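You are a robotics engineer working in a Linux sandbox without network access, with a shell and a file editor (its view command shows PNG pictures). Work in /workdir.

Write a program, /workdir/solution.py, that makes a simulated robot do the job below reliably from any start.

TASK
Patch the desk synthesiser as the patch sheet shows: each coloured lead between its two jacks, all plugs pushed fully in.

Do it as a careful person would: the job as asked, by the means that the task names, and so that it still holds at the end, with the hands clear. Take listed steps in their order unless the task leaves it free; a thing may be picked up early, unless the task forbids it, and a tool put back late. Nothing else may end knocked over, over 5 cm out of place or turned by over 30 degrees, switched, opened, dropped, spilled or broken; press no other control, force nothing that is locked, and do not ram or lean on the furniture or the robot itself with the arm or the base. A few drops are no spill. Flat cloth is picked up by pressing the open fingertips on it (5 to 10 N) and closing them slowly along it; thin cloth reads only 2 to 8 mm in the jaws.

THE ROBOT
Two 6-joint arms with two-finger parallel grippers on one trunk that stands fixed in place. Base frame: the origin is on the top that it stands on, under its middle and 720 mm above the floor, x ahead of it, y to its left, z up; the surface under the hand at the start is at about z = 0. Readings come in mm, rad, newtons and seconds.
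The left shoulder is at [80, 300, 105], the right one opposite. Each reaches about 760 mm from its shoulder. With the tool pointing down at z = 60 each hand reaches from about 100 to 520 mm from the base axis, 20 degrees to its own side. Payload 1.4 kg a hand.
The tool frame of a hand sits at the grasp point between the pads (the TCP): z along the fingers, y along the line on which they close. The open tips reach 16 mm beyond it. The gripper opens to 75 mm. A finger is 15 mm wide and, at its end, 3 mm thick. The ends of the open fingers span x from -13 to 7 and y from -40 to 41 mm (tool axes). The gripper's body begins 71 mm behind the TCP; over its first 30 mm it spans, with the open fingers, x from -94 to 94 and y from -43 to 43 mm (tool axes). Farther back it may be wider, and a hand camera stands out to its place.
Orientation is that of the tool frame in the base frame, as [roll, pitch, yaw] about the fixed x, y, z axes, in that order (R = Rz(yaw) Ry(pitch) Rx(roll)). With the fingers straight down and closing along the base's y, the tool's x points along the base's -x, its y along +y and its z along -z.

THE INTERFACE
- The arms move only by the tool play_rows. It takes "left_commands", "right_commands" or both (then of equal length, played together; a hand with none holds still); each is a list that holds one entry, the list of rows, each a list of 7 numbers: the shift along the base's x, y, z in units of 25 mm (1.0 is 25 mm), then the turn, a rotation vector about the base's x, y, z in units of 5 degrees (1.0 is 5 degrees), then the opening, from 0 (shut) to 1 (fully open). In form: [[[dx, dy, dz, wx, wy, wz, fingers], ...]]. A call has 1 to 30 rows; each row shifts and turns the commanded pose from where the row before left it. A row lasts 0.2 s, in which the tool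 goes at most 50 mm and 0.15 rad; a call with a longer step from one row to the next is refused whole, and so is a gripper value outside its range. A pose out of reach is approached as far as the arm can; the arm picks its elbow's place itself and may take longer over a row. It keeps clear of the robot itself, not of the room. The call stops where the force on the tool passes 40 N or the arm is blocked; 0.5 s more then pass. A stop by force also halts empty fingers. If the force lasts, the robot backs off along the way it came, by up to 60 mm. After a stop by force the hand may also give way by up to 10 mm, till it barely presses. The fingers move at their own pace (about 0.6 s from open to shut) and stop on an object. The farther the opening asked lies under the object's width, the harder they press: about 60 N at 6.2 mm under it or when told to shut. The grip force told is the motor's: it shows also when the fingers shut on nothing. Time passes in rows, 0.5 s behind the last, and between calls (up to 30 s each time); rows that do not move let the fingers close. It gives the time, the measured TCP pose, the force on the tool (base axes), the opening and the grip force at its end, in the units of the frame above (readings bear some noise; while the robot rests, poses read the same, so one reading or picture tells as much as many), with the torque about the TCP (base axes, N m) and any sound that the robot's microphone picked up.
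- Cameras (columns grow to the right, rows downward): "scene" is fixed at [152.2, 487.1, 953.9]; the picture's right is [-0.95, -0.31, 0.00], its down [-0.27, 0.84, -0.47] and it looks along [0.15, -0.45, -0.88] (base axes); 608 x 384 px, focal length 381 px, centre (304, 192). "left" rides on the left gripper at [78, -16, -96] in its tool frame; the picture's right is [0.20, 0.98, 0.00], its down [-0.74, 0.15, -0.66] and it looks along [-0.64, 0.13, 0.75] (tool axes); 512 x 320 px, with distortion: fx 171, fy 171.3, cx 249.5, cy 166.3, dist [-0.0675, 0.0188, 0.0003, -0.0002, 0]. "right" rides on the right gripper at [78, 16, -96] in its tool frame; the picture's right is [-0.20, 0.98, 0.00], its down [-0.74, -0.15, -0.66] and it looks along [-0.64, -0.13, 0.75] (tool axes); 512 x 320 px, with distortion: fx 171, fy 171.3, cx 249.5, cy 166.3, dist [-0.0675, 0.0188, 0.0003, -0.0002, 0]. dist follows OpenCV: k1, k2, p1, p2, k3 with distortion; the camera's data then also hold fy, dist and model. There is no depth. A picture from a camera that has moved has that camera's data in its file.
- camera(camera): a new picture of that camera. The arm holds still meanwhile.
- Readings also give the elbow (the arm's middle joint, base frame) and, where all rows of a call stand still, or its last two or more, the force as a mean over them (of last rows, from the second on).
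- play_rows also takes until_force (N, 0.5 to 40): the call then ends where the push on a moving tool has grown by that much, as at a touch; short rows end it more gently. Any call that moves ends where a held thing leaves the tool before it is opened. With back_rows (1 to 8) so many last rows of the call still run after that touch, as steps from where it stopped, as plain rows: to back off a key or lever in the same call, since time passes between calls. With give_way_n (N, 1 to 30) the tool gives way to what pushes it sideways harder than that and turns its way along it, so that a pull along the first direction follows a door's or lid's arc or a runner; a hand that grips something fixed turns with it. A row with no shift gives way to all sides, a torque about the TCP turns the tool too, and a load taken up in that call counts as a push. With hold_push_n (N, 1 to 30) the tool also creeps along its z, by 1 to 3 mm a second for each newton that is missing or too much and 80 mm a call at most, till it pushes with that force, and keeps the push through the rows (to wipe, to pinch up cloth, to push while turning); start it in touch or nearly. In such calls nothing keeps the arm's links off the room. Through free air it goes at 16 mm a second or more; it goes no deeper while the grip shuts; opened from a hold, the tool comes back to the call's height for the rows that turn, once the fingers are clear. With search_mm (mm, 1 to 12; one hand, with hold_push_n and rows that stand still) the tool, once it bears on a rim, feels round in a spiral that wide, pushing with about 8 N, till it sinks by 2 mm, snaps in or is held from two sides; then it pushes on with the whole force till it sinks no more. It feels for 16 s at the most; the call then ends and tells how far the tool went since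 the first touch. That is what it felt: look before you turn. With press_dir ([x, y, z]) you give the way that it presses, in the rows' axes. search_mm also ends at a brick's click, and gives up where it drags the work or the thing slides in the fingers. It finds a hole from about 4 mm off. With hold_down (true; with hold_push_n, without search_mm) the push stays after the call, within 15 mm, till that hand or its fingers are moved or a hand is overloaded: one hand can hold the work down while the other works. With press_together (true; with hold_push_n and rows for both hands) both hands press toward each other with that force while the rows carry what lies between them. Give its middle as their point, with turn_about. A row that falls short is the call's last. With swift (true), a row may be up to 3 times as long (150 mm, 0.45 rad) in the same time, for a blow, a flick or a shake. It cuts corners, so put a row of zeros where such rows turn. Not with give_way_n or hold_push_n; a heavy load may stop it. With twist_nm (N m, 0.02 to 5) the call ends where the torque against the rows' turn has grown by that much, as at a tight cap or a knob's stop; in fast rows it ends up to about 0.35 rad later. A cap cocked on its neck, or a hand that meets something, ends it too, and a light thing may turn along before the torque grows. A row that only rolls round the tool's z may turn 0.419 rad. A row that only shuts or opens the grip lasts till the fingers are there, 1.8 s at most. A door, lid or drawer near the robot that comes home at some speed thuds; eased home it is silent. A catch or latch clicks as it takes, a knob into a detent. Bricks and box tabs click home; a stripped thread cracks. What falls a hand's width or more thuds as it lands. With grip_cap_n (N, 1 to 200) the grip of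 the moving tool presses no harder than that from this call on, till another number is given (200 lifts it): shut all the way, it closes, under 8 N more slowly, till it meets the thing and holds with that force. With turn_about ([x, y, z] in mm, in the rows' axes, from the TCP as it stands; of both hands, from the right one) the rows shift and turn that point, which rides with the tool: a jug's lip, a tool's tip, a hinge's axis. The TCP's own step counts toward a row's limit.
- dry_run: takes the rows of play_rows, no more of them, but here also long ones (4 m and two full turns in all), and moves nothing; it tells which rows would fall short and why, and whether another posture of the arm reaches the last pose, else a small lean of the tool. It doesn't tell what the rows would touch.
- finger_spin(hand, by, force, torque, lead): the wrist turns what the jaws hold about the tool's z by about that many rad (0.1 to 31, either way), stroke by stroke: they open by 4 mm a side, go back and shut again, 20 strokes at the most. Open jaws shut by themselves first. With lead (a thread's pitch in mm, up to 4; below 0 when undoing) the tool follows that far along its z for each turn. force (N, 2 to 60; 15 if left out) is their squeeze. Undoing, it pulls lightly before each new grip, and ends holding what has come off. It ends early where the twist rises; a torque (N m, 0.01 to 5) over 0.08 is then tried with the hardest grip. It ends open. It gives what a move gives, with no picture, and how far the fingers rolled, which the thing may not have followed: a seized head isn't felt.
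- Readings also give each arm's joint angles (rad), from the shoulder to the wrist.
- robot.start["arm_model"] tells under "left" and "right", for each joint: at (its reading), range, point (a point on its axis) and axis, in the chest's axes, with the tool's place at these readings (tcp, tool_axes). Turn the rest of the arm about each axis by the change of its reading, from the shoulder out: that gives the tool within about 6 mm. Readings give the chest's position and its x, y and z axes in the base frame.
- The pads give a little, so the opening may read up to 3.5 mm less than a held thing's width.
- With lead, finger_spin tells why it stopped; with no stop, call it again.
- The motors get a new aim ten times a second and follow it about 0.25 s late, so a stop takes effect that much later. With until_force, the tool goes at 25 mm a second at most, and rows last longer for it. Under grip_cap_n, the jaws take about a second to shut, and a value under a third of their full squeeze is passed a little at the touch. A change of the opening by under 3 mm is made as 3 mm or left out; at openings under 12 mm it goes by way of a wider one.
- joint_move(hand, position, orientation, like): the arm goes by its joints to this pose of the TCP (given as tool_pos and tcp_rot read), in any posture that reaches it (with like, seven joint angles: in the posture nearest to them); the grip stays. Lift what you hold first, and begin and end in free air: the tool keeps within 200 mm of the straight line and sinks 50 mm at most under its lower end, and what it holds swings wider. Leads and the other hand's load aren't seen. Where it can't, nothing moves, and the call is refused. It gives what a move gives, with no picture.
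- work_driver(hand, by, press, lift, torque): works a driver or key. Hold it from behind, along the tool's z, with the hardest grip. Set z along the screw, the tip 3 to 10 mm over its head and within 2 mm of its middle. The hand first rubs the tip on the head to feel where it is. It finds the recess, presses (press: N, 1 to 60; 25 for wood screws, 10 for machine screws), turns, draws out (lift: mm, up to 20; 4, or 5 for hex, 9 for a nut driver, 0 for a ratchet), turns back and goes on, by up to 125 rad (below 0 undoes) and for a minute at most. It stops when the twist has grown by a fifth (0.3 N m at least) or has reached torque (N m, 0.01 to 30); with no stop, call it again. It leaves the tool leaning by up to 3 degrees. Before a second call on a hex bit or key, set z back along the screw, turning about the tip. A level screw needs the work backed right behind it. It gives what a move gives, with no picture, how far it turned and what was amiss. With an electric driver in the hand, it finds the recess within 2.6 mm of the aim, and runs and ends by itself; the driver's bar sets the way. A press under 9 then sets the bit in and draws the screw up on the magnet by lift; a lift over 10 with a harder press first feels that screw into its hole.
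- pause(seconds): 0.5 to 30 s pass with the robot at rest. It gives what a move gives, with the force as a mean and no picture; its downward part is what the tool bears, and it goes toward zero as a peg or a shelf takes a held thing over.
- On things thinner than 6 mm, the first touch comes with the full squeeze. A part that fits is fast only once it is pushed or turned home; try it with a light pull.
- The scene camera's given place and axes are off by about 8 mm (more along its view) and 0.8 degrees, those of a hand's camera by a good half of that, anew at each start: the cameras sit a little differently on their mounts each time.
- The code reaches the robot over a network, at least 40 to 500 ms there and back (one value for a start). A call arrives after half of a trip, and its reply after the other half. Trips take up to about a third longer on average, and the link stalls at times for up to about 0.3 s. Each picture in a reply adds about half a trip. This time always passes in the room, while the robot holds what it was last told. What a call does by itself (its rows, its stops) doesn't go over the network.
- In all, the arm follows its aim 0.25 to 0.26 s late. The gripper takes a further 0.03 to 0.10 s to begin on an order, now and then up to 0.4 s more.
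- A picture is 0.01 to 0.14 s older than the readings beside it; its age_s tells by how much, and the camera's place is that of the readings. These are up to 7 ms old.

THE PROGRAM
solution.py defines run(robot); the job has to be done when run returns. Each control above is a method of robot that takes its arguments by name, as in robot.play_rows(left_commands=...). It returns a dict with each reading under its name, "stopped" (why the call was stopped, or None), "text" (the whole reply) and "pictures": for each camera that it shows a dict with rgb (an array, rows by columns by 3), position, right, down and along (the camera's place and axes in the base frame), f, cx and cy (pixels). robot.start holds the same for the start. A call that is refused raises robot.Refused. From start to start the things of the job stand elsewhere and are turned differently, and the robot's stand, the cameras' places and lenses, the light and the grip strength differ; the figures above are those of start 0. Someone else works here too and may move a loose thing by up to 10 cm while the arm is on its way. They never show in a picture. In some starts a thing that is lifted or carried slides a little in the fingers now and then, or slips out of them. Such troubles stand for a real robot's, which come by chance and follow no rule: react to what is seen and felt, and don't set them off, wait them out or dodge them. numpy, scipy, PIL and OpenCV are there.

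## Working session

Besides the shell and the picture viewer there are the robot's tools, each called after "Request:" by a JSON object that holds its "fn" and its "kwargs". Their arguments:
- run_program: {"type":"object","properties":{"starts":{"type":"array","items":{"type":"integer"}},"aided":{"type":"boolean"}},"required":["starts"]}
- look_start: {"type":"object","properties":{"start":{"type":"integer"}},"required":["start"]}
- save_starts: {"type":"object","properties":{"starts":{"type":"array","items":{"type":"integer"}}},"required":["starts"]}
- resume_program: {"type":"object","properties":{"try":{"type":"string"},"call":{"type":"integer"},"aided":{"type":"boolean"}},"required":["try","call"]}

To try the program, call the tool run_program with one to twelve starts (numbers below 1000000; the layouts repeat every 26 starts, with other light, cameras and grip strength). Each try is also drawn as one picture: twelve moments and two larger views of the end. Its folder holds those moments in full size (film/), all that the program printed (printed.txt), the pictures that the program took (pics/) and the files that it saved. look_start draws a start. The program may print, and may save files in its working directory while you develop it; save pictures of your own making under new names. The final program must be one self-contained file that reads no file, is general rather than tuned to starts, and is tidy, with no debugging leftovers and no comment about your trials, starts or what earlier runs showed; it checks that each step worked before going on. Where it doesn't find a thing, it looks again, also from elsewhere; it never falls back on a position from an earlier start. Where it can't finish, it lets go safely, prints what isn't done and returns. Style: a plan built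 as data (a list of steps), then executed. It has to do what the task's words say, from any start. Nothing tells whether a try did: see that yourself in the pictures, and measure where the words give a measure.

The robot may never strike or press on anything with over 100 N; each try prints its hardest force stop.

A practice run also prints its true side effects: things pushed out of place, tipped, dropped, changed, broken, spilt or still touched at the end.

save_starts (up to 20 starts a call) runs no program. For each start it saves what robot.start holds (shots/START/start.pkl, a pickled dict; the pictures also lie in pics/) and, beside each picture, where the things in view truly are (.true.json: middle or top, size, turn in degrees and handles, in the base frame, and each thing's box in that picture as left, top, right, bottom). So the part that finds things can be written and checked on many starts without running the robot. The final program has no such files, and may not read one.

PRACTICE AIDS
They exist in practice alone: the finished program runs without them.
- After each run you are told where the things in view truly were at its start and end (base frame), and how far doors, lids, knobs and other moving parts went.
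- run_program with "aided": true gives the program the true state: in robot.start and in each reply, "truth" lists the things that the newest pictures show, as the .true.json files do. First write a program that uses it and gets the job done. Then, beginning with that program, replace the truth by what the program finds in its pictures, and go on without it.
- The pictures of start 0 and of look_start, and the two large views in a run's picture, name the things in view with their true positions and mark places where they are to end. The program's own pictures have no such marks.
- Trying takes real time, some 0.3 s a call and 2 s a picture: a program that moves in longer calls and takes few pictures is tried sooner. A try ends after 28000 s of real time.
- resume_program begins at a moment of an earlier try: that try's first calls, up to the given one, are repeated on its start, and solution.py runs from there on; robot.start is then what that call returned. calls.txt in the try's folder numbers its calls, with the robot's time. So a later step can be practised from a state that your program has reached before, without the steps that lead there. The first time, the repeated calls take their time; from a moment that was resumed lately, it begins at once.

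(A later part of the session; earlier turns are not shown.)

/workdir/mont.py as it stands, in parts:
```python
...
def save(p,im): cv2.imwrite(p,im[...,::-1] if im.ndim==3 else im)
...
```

Request:
{"fn": "run_program", "kwargs": {"starts": [200,201,202,203,204,205,206,207,208,209,210,211]}}

```text
start 200: the program ran to its end; ended at 783 s after 350 calls; force stops 0; side effects: none; picture: runs/029_start200/film.png
truly, at the start (base frame, mm): red patch lead middle [237.0, 341.0, 3.0]; red plug middle [355.0, 303.0, 6.0], turned -117.0 degrees; red plug middle [337.0, 267.0, 6.0], turned -117.0 degrees; yellow patch lead middle [307.0, -356.0, 3.0]; yellow plug middle [423.0, -313.0, 6.0], turned -79.0 degrees; yellow plug middle [431.0, -352.0, 6.0], turned -79.0 degrees; blue patch lead middle [352.0, 254.0, 3.0]; blue plug middle [470.0, 287.0, 6.0], turned -117.0 degrees; blue plug middle [453.0, 251.0, 6.0], turned -117.0 degrees; green patch lead middle [397.0, -444.0, 3.0]; green plug middle [501.0, -377.0, 6.0], turned -66.0 degrees; green plug middle [517.0, -414.0, 6.0], turned -66.0 degrees; orange patch lead middle [220.0, -479.0, 3.0]; orange plug middle [341.0, -504.0, 6.0], turned -111.0 degrees; orange plug middle [327.0, -541.0, 6.0], turned -111.0 degrees; diffuser block middle [400.0, 473.0, 53.0], turned -90.0 degrees
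truly, at the end (base frame, mm): red patch lead middle [224.0, 101.0, 14.0]; red plug middle [337.0, 54.0, 30.0], turned -95.0 degrees; red plug middle [342.0, 118.0, 30.0], turned -94.0 degrees; yellow patch lead middle [241.0, -18.0, 14.0]; yellow plug middle [321.0, -137.0, 30.0], turned -95.0 degrees; yellow plug middle [340.0, 86.0, 30.0], turned -94.0 degrees; blue patch lead middle [221.0, 7.0, 14.0]; blue plug middle [330.0, -41.0, 30.0], turned -95.0 degrees; blue plug middle [335.0, 22.0, 30.0], turned -94.0 degrees; green patch lead middle [208.0, -146.0, 14.0]; green plug middle [317.0, -201.0, 30.0], turned -95.0 degrees; green plug middle [325.0, -105.0, 30.0], turned -94.0 degrees; orange patch lead middle [201.0, -198.0, 15.0]; orange plug middle [315.0, -233.0, 30.0], turned -95.0 degrees; orange plug middle [320.0, -169.0, 30.0], turned -95.0 degrees; diffuser block middle [248.0, 549.0, 15.0], turned -96.0 degrees
The synthesiser is patched.

start 201: the program ran to its end; ended at 851 s after 361 calls; force stops 0; side effects: none; picture: runs/029_start201/film.png
truly, at the start (base frame, mm): red patch lead middle [207.0, 344.0, 3.0]; red plug middle [323.0, 389.0, 6.0], turned -78.0 degrees; red plug middle [331.0, 349.0, 6.0], turned -78.0 degrees; yellow patch lead middle [353.0, -310.0, 3.0]; yellow plug middle [455.0, -240.0, 6.0], turned -65.0 degrees; yellow plug middle [472.0, -276.0, 6.0], turned -65.0 degrees; blue patch lead middle [285.0, 302.0, 3.0]; blue plug middle [411.0, 312.0, 6.0], turned -109.0 degrees; blue plug middle [398.0, 274.0, 6.0], turned -109.0 degrees; green patch lead middle [392.0, -408.0, 3.0]; green plug middle [504.0, -354.0, 6.0], turned -73.0 degrees; green plug middle [515.0, -392.0,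 6.0], turned -73.0 degrees; orange patch lead middle [318.0, -446.0, 4.0]; orange plug middle [433.0, -402.0, 6.0], turned -79.0 degrees; orange plug middle [442.0, -441.0, 6.0], turned -78.0 degrees; diffuser block middle [400.0, 523.0, 53.0], turned -90.0 degrees
truly, at the end (base frame, mm): red patch lead middle [247.0, 169.0, 15.0]; red plug middle [362.0, 127.0, 30.0], turned -92.0 degrees; red plug middle [364.0, 191.0, 30.0], turned -92.0 degrees; yellow patch lead middle [268.0, 51.0, 16.0]; yellow plug middle [354.0, -65.0, 30.0], turned -93.0 degrees; yellow plug middle [363.0, 159.0, 30.0], turned -92.0 degrees; blue patch lead middle [243.0, 71.0, 13.0]; blue plug middle [358.0, 31.0, 30.0], turned -93.0 degrees; blue plug middle [360.0, 95.0, 30.0], turned -92.0 degrees; green patch lead middle [242.0, -87.0, 16.0]; green plug middle [351.0, -129.0, 30.0], turned -93.0 degrees; green plug middle [355.0, -33.0, 30.0], turned -92.0 degrees; orange patch lead middle [231.0, -123.0, 14.0]; orange plug middle [353.0, -97.0, 30.0], turned -92.0 degrees; orange plug middle [350.0, -161.0, 30.0], turned -92.0 degrees; diffuser block middle [400.0, 523.0, 53.0], turned -90.0 degrees
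The synthesiser is patched.

start 202: the program ran to its end; ended at 850 s after 357 calls; force stops 0; side effects: none; picture: runs/029_start202/film.png
truly, at the start (base frame, mm): red patch lead middle [364.0, 282.0, 3.0]; red plug middle [486.0, 301.0, 6.0], turned -90.0 degrees; red plug middle [486.0, 261.0, 6.0], turned -90.0 degrees; yellow patch lead middle [391.0, -285.0, 3.0]; yellow plug middle [510.0, -265.0, 6.0], turned -84.0 degrees; yellow plug middle [515.0, -304.0, 6.0], turned -84.0 degrees; blue patch lead middle [159.0, 196.0, 3.0]; blue plug middle [244.0, 287.0, 6.0], turned -52.0 degrees; blue plug middle [268.0, 255.0, 6.0], turned -52.0 degrees; green patch lead middle [276.0, -324.0, 3.0]; green plug middle [389.0, -274.0, 6.0], turned -75.0 degrees; green plug middle [399.0, -312.0, 6.0], turned -75.0 degrees; orange patch lead middle [188.0, -464.0, 3.0]; orange plug middle [302.0, -417.0, 6.0], turned -77.0 degrees; orange plug middle [311.0, -456.0, 6.0], turned -77.0 degrees; new capsule middle [283.0, -715.0, 27.0], turned -90.0 degrees
truly, at the end (base frame, mm): red patch lead middle [188.0, 135.0, 13.0]; red plug middle [304.0, 95.0, 30.0], turned -91.0 degrees; red plug middle [304.0, 159.0, 30.0], turned -91.0 degrees; yellow patch lead middle [212.0, 15.0, 17.0]; yellow plug middle [302.0, -97.0, 30.0], turned -91.0 degrees; yellow plug middle [304.0, 127.0, 30.0], turned -90.0 degrees; blue patch lead middle [187.0, 37.0, 14.0]; blue plug middle [303.0, -1.0, 30.0], turned -91.0 degrees; blue plug middle [304.0, 63.0, 30.0], turned -91.0 degrees; green patch lead middle [187.0, -114.0, 16.0]; green plug middle [300.0, -161.0, 30.0], turned -91.0 degrees; green plug middle [302.0, -65.0, 30.0], turned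 -91.0 degrees; orange patch lead middle [185.0, -162.0, 13.0]; orange plug middle [300.0, -193.0, 30.0], turned -91.0 degrees; orange plug middle [301.0, -129.0, 30.0], turned -91.0 degrees; diffuser block middle [198.0, 523.0, 15.0], turned -89.0 degrees
The synthesiser is patched.

start 203: the program ran to its end; ended at 1086 s after 437 calls; force stops 0; side effects: none; picture: runs/029_start203/film.png
truly, at the start (base frame, mm): red patch lead middle [327.0, 270.0, 3.0]; red plug middle [416.0, 356.0, 6.0], turned -56.0 degrees; red plug middle [440.0, 323.0, 6.0], turned -56.0 degrees; yellow patch lead middle [256.0, -312.0, 3.0]; yellow plug middle [379.0, -306.0, 6.0], turned -97.0 degrees; yellow plug middle [375.0, -346.0, 6.0], turned -97.0 degrees; blue patch lead middle [291.0, 228.0, 3.0]; blue plug middle [409.0, 265.0, 6.0], turned -77.0 degrees; blue plug middle [416.0, 224.0, 6.0], turned -83.0 degrees; green patch lead middle [266.0, -411.0, 3.0]; green plug middle [388.0, -386.0, 6.0], turned -88.0 degrees; green plug middle [390.0, -426.0, 6.0], turned -88.0 degrees; orange patch lead middle [174.0, -528.0, 3.0]; orange plug middle [287.0, -476.0, 6.0], turned -74.0 degrees; orange plug middle [297.0, -514.0, 6.0], turned -74.0 degrees; diffuser block middle [350.0, 473.0, 53.0], turned -90.0 degrees
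truly, at the end (base frame, mm): red patch lead middle [188.0, 69.0, 15.0]; red plug middle [306.0, 112.0, 30.0], turned -86.0 degrees; red plug middle [308.0, 48.0, 30.0], turned -86.0 degrees; yellow patch lead middle [224.0, -39.0, 16.0]; yellow plug middle [308.0, 80.0, 30.0], turned 95.0 degrees; yellow plug middle [325.0, -143.0, 30.0], turned -86.0 degrees; blue patch lead middle [254.0, 22.0, 29.0]; blue plug middle [317.0, -48.0, 30.0], turned -86.0 degrees; blue plug middle [313.0, 16.0, 30.0], turned -86.0 degrees; green patch lead middle [213.0, -171.0, 15.0]; green plug middle [329.0, -207.0, 30.0], turned -86.0 degrees; green plug middle [322.0, -112.0, 30.0], turned -85.0 degrees; orange patch lead middle [214.0, -221.0, 15.0]; orange plug middle [332.0, -239.0, 30.0], turned -86.0 degrees; orange plug middle [327.0, -175.0, 30.0], turned -86.0 degrees; diffuser block middle [274.0, 473.0, 28.0], turned -94.0 degrees
The synthesiser is patched.

start 204: the program ran to its end; ended at 834 s after 352 calls; force stops 0; side effects: none; picture: runs/029_start204/film.png
truly, at the start (base frame, mm): red patch lead middle [253.0, 369.0, 4.0]; red plug middle [376.0, 388.0, 6.0], turned -88.0 degrees; red plug middle [374.0, 351.0, 6.0], turned -100.0 degrees; yellow patch lead middle [320.0, -283.0, 3.0]; yellow plug middle [443.0, -268.0, 6.0], turned -92.0 degrees; yellow plug middle [442.0, -308.0, 6.0], turned -92.0 degrees; blue patch lead middle [295.0, 351.0, 4.0]; blue plug middle [407.0, 292.0, 6.0], turned -126.0 degrees; blue plug middle [380.0, 264.0, 6.0], turned -128.0 degrees; green patch lead middle [196.0, -380.0, 3.0]; green plug middle [315.0, -345.0, 6.0], turned -83.0 degrees; green plug middle [320.0, -385.0,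 6.0], turned -83.0 degrees; orange patch lead middle [167.0, -451.0, 3.0]; orange plug middle [289.0, -430.0, 6.0], turned -90.0 degrees; orange plug middle [290.0, -470.0, 6.0], turned -90.0 degrees; diffuser block middle [350.0, 523.0, 53.0], turned -90.0 degrees
truly, at the end (base frame, mm): red patch lead middle [199.0, 130.0, 14.0]; red plug middle [312.0, 177.0, 30.0], turned -88.0 degrees; red plug middle [314.0, 113.0, 30.0], turned -89.0 degrees; yellow patch lead middle [226.0, 31.0, 15.0]; yellow plug middle [320.0, -78.0, 30.0], turned -89.0 degrees; yellow plug middle [313.0, 145.0, 30.0], turned -88.0 degrees; blue patch lead middle [200.0, 52.0, 11.0]; blue plug middle [316.0, 17.0, 30.0], turned -88.0 degrees; blue plug middle [315.0, 81.0, 30.0], turned -88.0 degrees; green patch lead middle [207.0, -100.0, 15.0]; green plug middle [322.0, -143.0, 30.0], turned -88.0 degrees; green plug middle [319.0, -47.0, 30.0], turned -88.0 degrees; orange patch lead middle [206.0, -151.0, 15.0]; orange plug middle [323.0, -175.0, 30.0], turned -88.0 degrees; orange plug middle [321.0, -111.0, 30.0], turned -88.0 degrees; diffuser block middle [274.0, 599.0, 40.0], turned -87.0 degrees
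The synthesiser is patched.

start 205: the program ran to its end; ended at 941 s after 355 calls; force stops 0; side effects: none; picture: runs/029_start205/film.png
truly, at the start (base frame, mm): red patch lead middle [423.0, 227.0, 3.0]; red plug middle [545.0, 234.0, 6.0], turned -94.0 degrees; yellow patch lead middle [216.0, -351.0, 3.0]; yellow plug middle [340.0, -357.0, 6.0], turned -102.0 degrees; yellow plug middle [331.0, -396.0, 6.0], turned -102.0 degrees; blue patch lead middle [309.0, 252.0, 3.0]; blue plug middle [425.0, 208.0, 6.0], turned -120.0 degrees; blue plug middle [405.0, 174.0, 6.0], turned -120.0 degrees; green patch lead middle [364.0, -394.0, 3.0]; orange patch lead middle [387.0, -537.0, 3.0]; orange plug middle [510.0, -551.0, 6.0], turned -88.0 degrees; diffuser block middle [400.0, 423.0, 53.0], turned -90.0 degrees; diffuser block middle [324.0, 423.0, 28.0], turned -94.0 degrees; diffuser block middle [400.0, 499.0, 53.0], turned -91.0 degrees; diffuser block middle [248.0, 423.0, 15.0], turned -89.0 degrees; diffuser block middle [324.0, 499.0, 40.0], turned -87.0 degrees
truly, at the end (base frame, mm): red patch lead middle [236.0, 36.0, 17.0]; red plug middle [352.0, 80.0, 30.0], turned -97.0 degrees; red plug middle [344.0, 17.0, 30.0], turned -98.0 degrees; yellow patch lead middle [252.0, -52.0, 18.0]; yellow plug middle [348.0, 48.0, 30.0], turned -97.0 degrees; yellow plug middle [320.0, -173.0, 30.0], turned -98.0 degrees; blue patch lead middle [223.0, -22.0, 12.0]; blue plug middle [332.0, -78.0, 30.0], turned -98.0 degrees; blue plug middle [340.0, -15.0, 30.0], turned -97.0 degrees; green patch lead middle [204.0, -178.0, 15.0]; green plug middle [324.0, -142.0, 30.0], turned -97.0 degrees; orange patch lead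 middle [195.0, -228.0, 15.0]; orange plug middle [315.0, -205.0, 30.0], turned -97.0 degrees; diffuser block middle [248.0, 575.0, 28.0], turned -85.0 degrees; diffuser block middle [248.0, 499.0, 15.0], turned -96.0 degrees; diffuser block middle [324.0, 499.0, 40.0], turned -87.0 degrees
The synthesiser is patched.

start 206: the program ran to its end; ended at 922 s after 400 calls; force stops 0; side effects: none; picture: runs/029_start206/film.png
truly, at the start (base frame, mm): red patch lead middle [457.0, 283.0, 38.0]; red plug middle [539.0, 359.0, 6.0], turned -59.0 degrees; red plug middle [561.0, 324.0, 6.0], turned -59.0 degrees; yellow patch lead middle [216.0, -291.0, 3.0]; yellow plug middle [315.0, -217.0, 6.0], turned -62.0 degrees; yellow plug middle [334.0, -252.0, 6.0], turned -62.0 degrees; blue patch lead middle [337.0, 367.0, 3.0]; blue plug middle [460.0, 380.0, 6.0], turned -93.0 degrees; blue plug middle [458.0, 340.0, 6.0], turned -93.0 degrees; green patch lead middle [328.0, -284.0, 6.0]; green plug middle [451.0, -285.0, 6.0], turned -101.0 degrees; green plug middle [443.0, -324.0, 6.0], turned -101.0 degrees; orange patch lead middle [380.0, -447.0, 3.0]; orange plug middle [484.0, -379.0, 6.0], turned -66.0 degrees; orange plug middle [500.0, -416.0, 6.0], turned -66.0 degrees; desk synthesiser middle [419.0, 57.0, 36.0], turned -87.0 degrees
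truly, at the end (base frame, mm): red patch lead middle [221.0, 180.0, 19.0]; red plug middle [331.0, 228.0, 30.0], turned -86.0 degrees; red plug middle [335.0, 164.0, 30.0], turned -87.0 degrees; yellow patch lead middle [250.0, 79.0, 14.0]; yellow plug middle [347.0, -27.0, 30.0], turned -87.0 degrees; yellow plug middle [333.0, 196.0, 30.0], turned -86.0 degrees; blue patch lead middle [223.0, 97.0, 13.0]; blue plug middle [341.0, 68.0, 30.0], turned -87.0 degrees; blue plug middle [337.0, 132.0, 30.0], turned -86.0 degrees; green patch lead middle [232.0, -43.0, 15.0]; green plug middle [345.0, 4.0, 30.0], turned -87.0 degrees; green plug middle [351.0, -91.0, 30.0], turned -87.0 degrees; orange patch lead middle [235.0, -103.0, 14.0]; orange plug middle [353.0, -123.0, 30.0], turned -87.0 degrees; orange plug middle [349.0, -59.0, 30.0], turned -87.0 degrees; diffuser block middle [248.0, 573.0, 15.0], turned -89.0 degrees
The synthesiser is patched.

start 207: the program ran to its end; ended at 722 s after 321 calls; force stops 0; side effects: none; picture: runs/029_start207/film.png
truly, at the start (base frame, mm): red patch lead middle [413.0, 368.0, 3.0]; red plug middle [535.0, 350.0, 6.0], turned -108.0 degrees; red plug middle [523.0, 311.0, 6.0], turned -108.0 degrees; yellow patch lead middle [274.0, -323.0, 3.0]; yellow plug middle [396.0, -301.0, 6.0], turned -89.0 degrees; yellow plug middle [397.0, -341.0, 6.0], turned -89.0 degrees; blue patch lead middle [333.0, 225.0, 3.0]; blue plug middle [443.0, 281.0, 6.0], turned -72.0 degrees; blue plug middle [455.0, 243.0, 6.0], turned -72.0 degrees; green patch lead middle [401.0, -479.0, 3.0]; green plug middle [507.0, -414.0, 6.0], turned -68.0 degrees; green plug middle [522.0, -452.0, 6.0],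 turned -68.0 degrees; orange patch lead middle [242.0, -538.0, 3.0]; orange plug middle [345.0, -469.0, 6.0], turned -65.0 degrees; orange plug middle [362.0, -505.0, 6.0], turned -65.0 degrees; diffuser block middle [400.0, 473.0, 53.0], turned -90.0 degrees
truly, at the end (base frame, mm): red patch lead middle [246.0, 133.0, 15.0]; red plug middle [353.0, 74.0, 30.0], turned -101.0 degrees; red plug middle [365.0, 136.0, 30.0], turned -101.0 degrees; yellow patch lead middle [249.0, 11.0, 15.0]; yellow plug middle [316.0, -115.0, 30.0], turned -101.0 degrees; yellow plug middle [358.0, 105.0, 30.0], turned -100.0 degrees; blue patch lead middle [227.0, 37.0, 15.0]; blue plug middle [335.0, -21.0, 30.0], turned -101.0 degrees; blue plug middle [347.0, 42.0, 30.0], turned -101.0 degrees; green patch lead middle [209.0, -95.0, 21.0]; green plug middle [323.0, -84.0, 30.0], turned 79.0 degrees; green plug middle [304.0, -178.0, 30.0], turned -101.0 degrees; orange patch lead middle [190.0, -157.0, 14.0]; orange plug middle [298.0, -209.0, 30.0], turned -101.0 degrees; orange plug middle [310.0, -146.0, 30.0], turned -101.0 degrees; diffuser block middle [248.0, 625.0, 28.0], turned -85.0 degrees
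The synthesiser is patched.

start 208: the program ran to its end; ended at 725 s after 315 calls; force stops 0; side effects: none; picture: runs/029_start208/film.png
truly, at the start (base frame, mm): red patch lead middle [404.0, 390.0, 3.0]; red plug middle [526.0, 368.0, 6.0], turned -109.0 degrees; red plug middle [513.0, 330.0, 6.0], turned -109.0 degrees; yellow patch lead middle [208.0, -318.0, 3.0]; yellow plug middle [323.0, -272.0, 6.0], turned -77.0 degrees; yellow plug middle [332.0, -311.0, 6.0], turned -77.0 degrees; blue patch lead middle [254.0, 314.0, 3.0]; blue plug middle [377.0, 295.0, 6.0], turned -108.0 degrees; blue plug middle [364.0, 257.0, 6.0], turned -108.0 degrees; green patch lead middle [388.0, -374.0, 3.0]; green plug middle [483.0, -293.0, 6.0], turned -59.0 degrees; green plug middle [503.0, -327.0, 6.0], turned -59.0 degrees; orange patch lead middle [345.0, -401.0, 4.0]; orange plug middle [469.0, -415.0, 6.0], turned -127.0 degrees; orange plug middle [446.0, -447.0, 6.0], turned -127.0 degrees; diffuser block middle [400.0, 523.0, 53.0], turned -90.0 degrees
truly, at the end (base frame, mm): red patch lead middle [234.0, 162.0, 15.0]; red plug middle [347.0, 116.0, 30.0], turned -94.0 degrees; red plug middle [352.0, 179.0, 30.0], turned -94.0 degrees; yellow patch lead middle [251.0, 42.0, 16.0]; yellow plug middle [334.0, -76.0, 30.0], turned -95.0 degrees; yellow plug middle [349.0, 147.0, 30.0], turned -93.0 degrees; blue patch lead middle [227.0, 65.0, 13.0]; blue plug middle [340.0, 20.0, 30.0], turned -94.0 degrees; blue plug middle [345.0, 84.0, 30.0], turned -94.0 degrees; green patch lead middle [220.0, -89.0, 14.0]; green plug middle [329.0, -140.0, 30.0], turned -94.0 degrees; green plug middle [336.0, -44.0, 30.0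], turned -94.0 degrees; orange patch lead middle [215.0, -139.0, 14.0]; orange plug middle [327.0, -172.0, 30.0], turned -94.0 degrees; orange plug middle [332.0, -108.0, 30.0], turned -94.0 degrees; diffuser block middle [248.0, 523.0, 15.0], turned -89.0 degrees
The synthesiser is patched.

start 209: the program ran to its end; ended at 762 s after 328 calls; force stops 0; side effects: none; picture: runs/029_start209/film.png
truly, at the start (base frame, mm): red patch lead middle [388.0, 319.0, 3.0]; red plug middle [511.0, 302.0, 6.0], turned -107.0 degrees; red plug middle [500.0, 264.0, 6.0], turned -107.0 degrees; yellow patch lead middle [212.0, -389.0, 3.0]; yellow plug middle [302.0, -303.0, 6.0], turned -55.0 degrees; yellow plug middle [324.0, -336.0, 6.0], turned -55.0 degrees; blue patch lead middle [257.0, 205.0, 3.0]; blue plug middle [381.0, 201.0, 6.0], turned -102.0 degrees; blue plug middle [373.0, 161.0, 6.0], turned -102.0 degrees; green patch lead middle [375.0, -436.0, 5.0]; green plug middle [466.0, -353.0, 6.0], turned -55.0 degrees; green plug middle [489.0, -386.0, 6.0], turned -56.0 degrees; orange patch lead middle [377.0, -484.0, 3.0]; orange plug middle [501.0, -462.0, 6.0], turned -84.0 degrees; orange plug middle [497.0, -502.0, 6.0], turned -92.0 degrees; diffuser block middle [400.0, 423.0, 53.0], turned -90.0 degrees
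truly, at the end (base frame, mm): red patch lead middle [266.0, 53.0, 14.0]; red plug middle [382.0, 14.0, 30.0], turned -91.0 degrees; red plug middle [382.0, 77.0, 30.0], turned -90.0 degrees; yellow patch lead middle [306.0, -66.0, 17.0]; yellow plug middle [383.0, 45.0, 30.0], turned -90.0 degrees; yellow plug middle [382.0, -178.0, 30.0], turned -91.0 degrees; blue patch lead middle [266.0, -44.0, 15.0]; blue plug middle [382.0, -82.0, 30.0], turned -91.0 degrees; blue plug middle [383.0, -19.0, 30.0], turned -90.0 degrees; green patch lead middle [268.0, -197.0, 15.0]; green plug middle [381.0, -242.0, 30.0], turned -91.0 degrees; green plug middle [381.0, -147.0, 30.0], turned -90.0 degrees; orange patch lead middle [265.0, -246.0, 14.0]; orange plug middle [380.0, -274.0, 30.0], turned -91.0 degrees; orange plug middle [382.0, -210.0, 30.0], turned -91.0 degrees; diffuser block middle [324.0, 423.0, 28.0], turned -94.0 degrees
The synthesiser is patched.

start 210: the program ran to its end; ended at 966 s after 421 calls; force stops 0; side effects: none; picture: runs/029_start210/film.png
truly, at the start (base frame, mm): red patch lead middle [403.0, 439.0, 3.0]; red plug middle [526.0, 451.0, 6.0], turned -94.0 degrees; red plug middle [523.0, 411.0, 6.0], turned -94.0 degrees; yellow patch lead middle [379.0, -274.0, 3.0]; yellow plug middle [499.0, -249.0, 6.0], turned -85.0 degrees; yellow plug middle [503.0, -289.0, 6.0], turned -85.0 degrees; blue patch lead middle [202.0, 351.0, 3.0]; blue plug middle [326.0, 354.0, 6.0], turned -98.0 degrees; blue plug middle [321.0, 314.0, 6.0], turned -98.0 degrees; green patch lead middle [215.0, -324.0, 3.0]; green plug middle [338.0, -306.0, 6.0], turned -91.0 degrees; green plug middle [337.0, -347.0, 6.0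], turned -91.0 degrees; orange patch lead middle [357.0, -356.0, 3.0]; orange plug middle [460.0, -425.0, 6.0], turned -114.0 degrees; desk synthesiser middle [452.0, 38.0, 36.0], turned -91.0 degrees; diffuser block middle [400.0, 573.0, 53.0], turned -90.0 degrees
truly, at the end (base frame, mm): red patch lead middle [259.0, 189.0, 15.0]; red plug middle [375.0, 151.0, 30.0], turned -91.0 degrees; red plug middle [375.0, 215.0, 30.0], turned -91.0 degrees; yellow patch lead middle [283.0, 72.0, 17.0]; yellow plug middle [372.0, -41.0, 30.0], turned -91.0 degrees; yellow plug middle [375.0, 182.0, 30.0], turned -90.0 degrees; blue patch lead middle [258.0, 92.0, 12.0]; blue plug middle [373.0, 55.0, 30.0], turned -91.0 degrees; blue plug middle [374.0, 119.0, 30.0], turned -91.0 degrees; green patch lead middle [257.0, -82.0, 18.0]; green plug middle [371.0, -105.0, 30.0], turned 89.0 degrees; green plug middle [373.0, -9.0, 30.0], turned 90.0 degrees; orange patch lead middle [258.0, -88.0, 16.0]; orange plug middle [371.0, -137.0, 30.0], turned -91.0 degrees; orange plug middle [372.0, -73.0, 30.0], turned -91.0 degrees; diffuser block middle [324.0, 573.0, 28.0], turned -94.0 degrees
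green lead into AMPLIFIER IN: the right arm fell short of [ 188. -236.   25.]
The synthesiser is patched.

start 211: the program ran to its end; ended at 729 s after 328 calls; force stops 0; side effects: none; picture: runs/029_start211/film.png
truly, at the start (base frame, mm): red patch lead middle [435.0, 315.0, 3.0]; red plug middle [559.0, 304.0, 6.0], turned -104.0 degrees; red plug middle [549.0, 265.0, 6.0], turned -104.0 degrees; yellow patch lead middle [263.0, -341.0, 3.0]; yellow plug middle [383.0, -310.0, 6.0], turned -85.0 degrees; yellow plug middle [387.0, -350.0, 6.0], turned -85.0 degrees; blue patch lead middle [210.0, 184.0, 3.0]; blue plug middle [326.0, 227.0, 6.0], turned -79.0 degrees; blue plug middle [334.0, 187.0, 6.0], turned -79.0 degrees; green patch lead middle [401.0, -448.0, 3.0]; green plug middle [521.0, -415.0, 6.0], turned -84.0 degrees; green plug middle [525.0, -455.0, 6.0], turned -84.0 degrees; orange patch lead middle [239.0, -576.0, 3.0]; orange plug middle [345.0, -513.0, 6.0], turned -68.0 degrees; orange plug middle [360.0, -550.0, 6.0], turned -68.0 degrees; diffuser block middle [400.0, 473.0, 53.0], turned -90.0 degrees
truly, at the end (base frame, mm): red patch lead middle [246.0, 108.0, 15.0]; red plug middle [359.0, 61.0, 30.0], turned -95.0 degrees; red plug middle [364.0, 125.0, 30.0], turned -94.0 degrees; yellow patch lead middle [263.0, -12.0, 17.0]; yellow plug middle [344.0, -130.0, 30.0], turned -95.0 degrees; yellow plug middle [362.0, 93.0, 30.0], turned -94.0 degrees; blue patch lead middle [239.0, 10.0, 13.0]; blue plug middle [352.0, -35.0, 30.0], turned -95.0 degrees; blue plug middle [357.0, 29.0, 30.0], turned -94.0 degrees; green patch lead middle [230.0, -142.0, 14.0]; green plug middle [339.0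, -194.0, 30.0], turned -95.0 degrees; green plug middle [347.0, -99.0, 30.0], turned -94.0 degrees; orange patch lead middle [223.0, -190.0, 14.0]; orange plug middle [337.0, -226.0, 30.0], turned -95.0 degrees; orange plug middle [342.0, -162.0, 30.0], turned -95.0 degrees; diffuser block middle [248.0, 473.0, 15.0], turned -89.0 degrees
The synthesiser is patched.
```

```bash
cd /workdir; md5sum solution.py; ls runs | tail -20; ls runs/029_start205 runs/029_start205/film; cat runs/029_start205/printed.txt | tail -20
```

```text
d586b12c4022653d40c80f46e9eae81c  solution.py
028_start24
028_start32
028_start4
028_start42
028_start50
028_start58
028_start6
028_start76
029_start200
029_start201
029_start202
029_start203
029_start204
029_start205
029_start206
029_start207
029_start208
029_start209
029_start210
029_start211
runs/029_start205:
calls.txt
film
film.png
pics
printed.txt
solution.py

runs/029_start205/film:
00_0s.png
01_25s.png
02_71s.png
03_110s.png
04_170s.png
05_231s.png
06_308s.png
07_386s.png
08_484s.png
09_603s.png
10_798s.png
11_941s.png
The synthesiser is patched.
```

View /workdir/runs/029_start205/film.png

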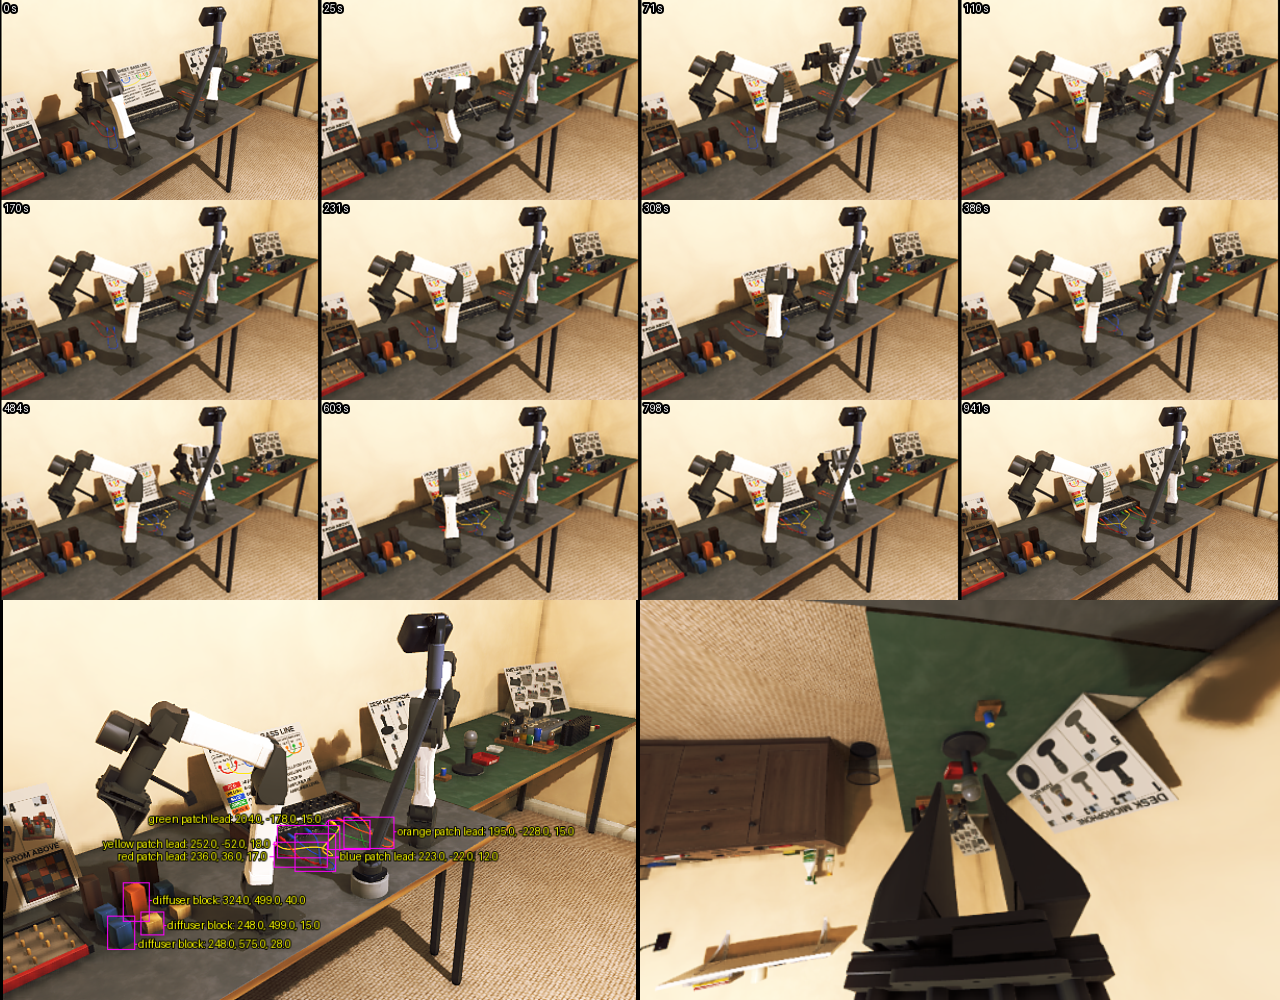

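View /workdir/runs/029_start210/film.png

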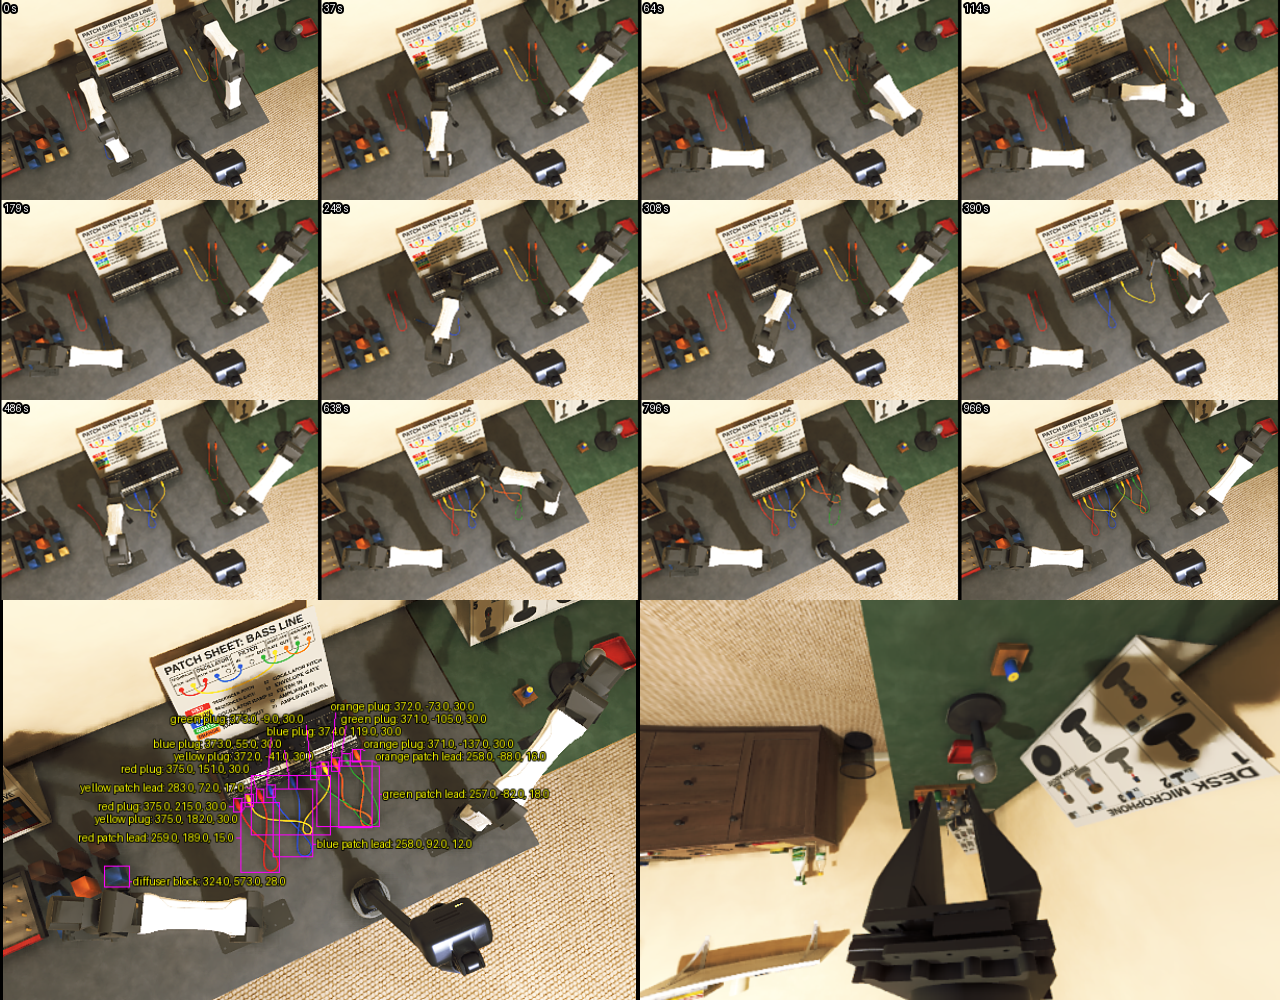

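```bash
cd /workdir; ls runs/029_start205/pics | tail -20; wc -l solution.py
```

```text
360_right.json
360_right.png
362_right.json
362_right.png
364_right.json
364_right.png
371_right.json
371_right.png
373_right.json
373_right.png
384_right.json
384_right.png
389_left.json
389_left.png
394_right.json
394_right.png
396_right.json
396_right.png
398_right.json
398_right.png
1903 solution.py
```

```bash
cd /workdir; python3 -c "
from PIL import Image
n=['389_left','394_right','396_right','398_right']
ims=[Image.open(f'runs/029_start205/pics/{k}.png').convert('RGB').resize((1024,640),Image.LANCZOS) for k in n]
W=Image.new('RGB',(2048,1280))
for i,m in enumerate(ims): W.paste(m,((i%2)*1024,(i//2)*640))
W.save('tmp/v205.png')
"
```

```text
(no output)
```

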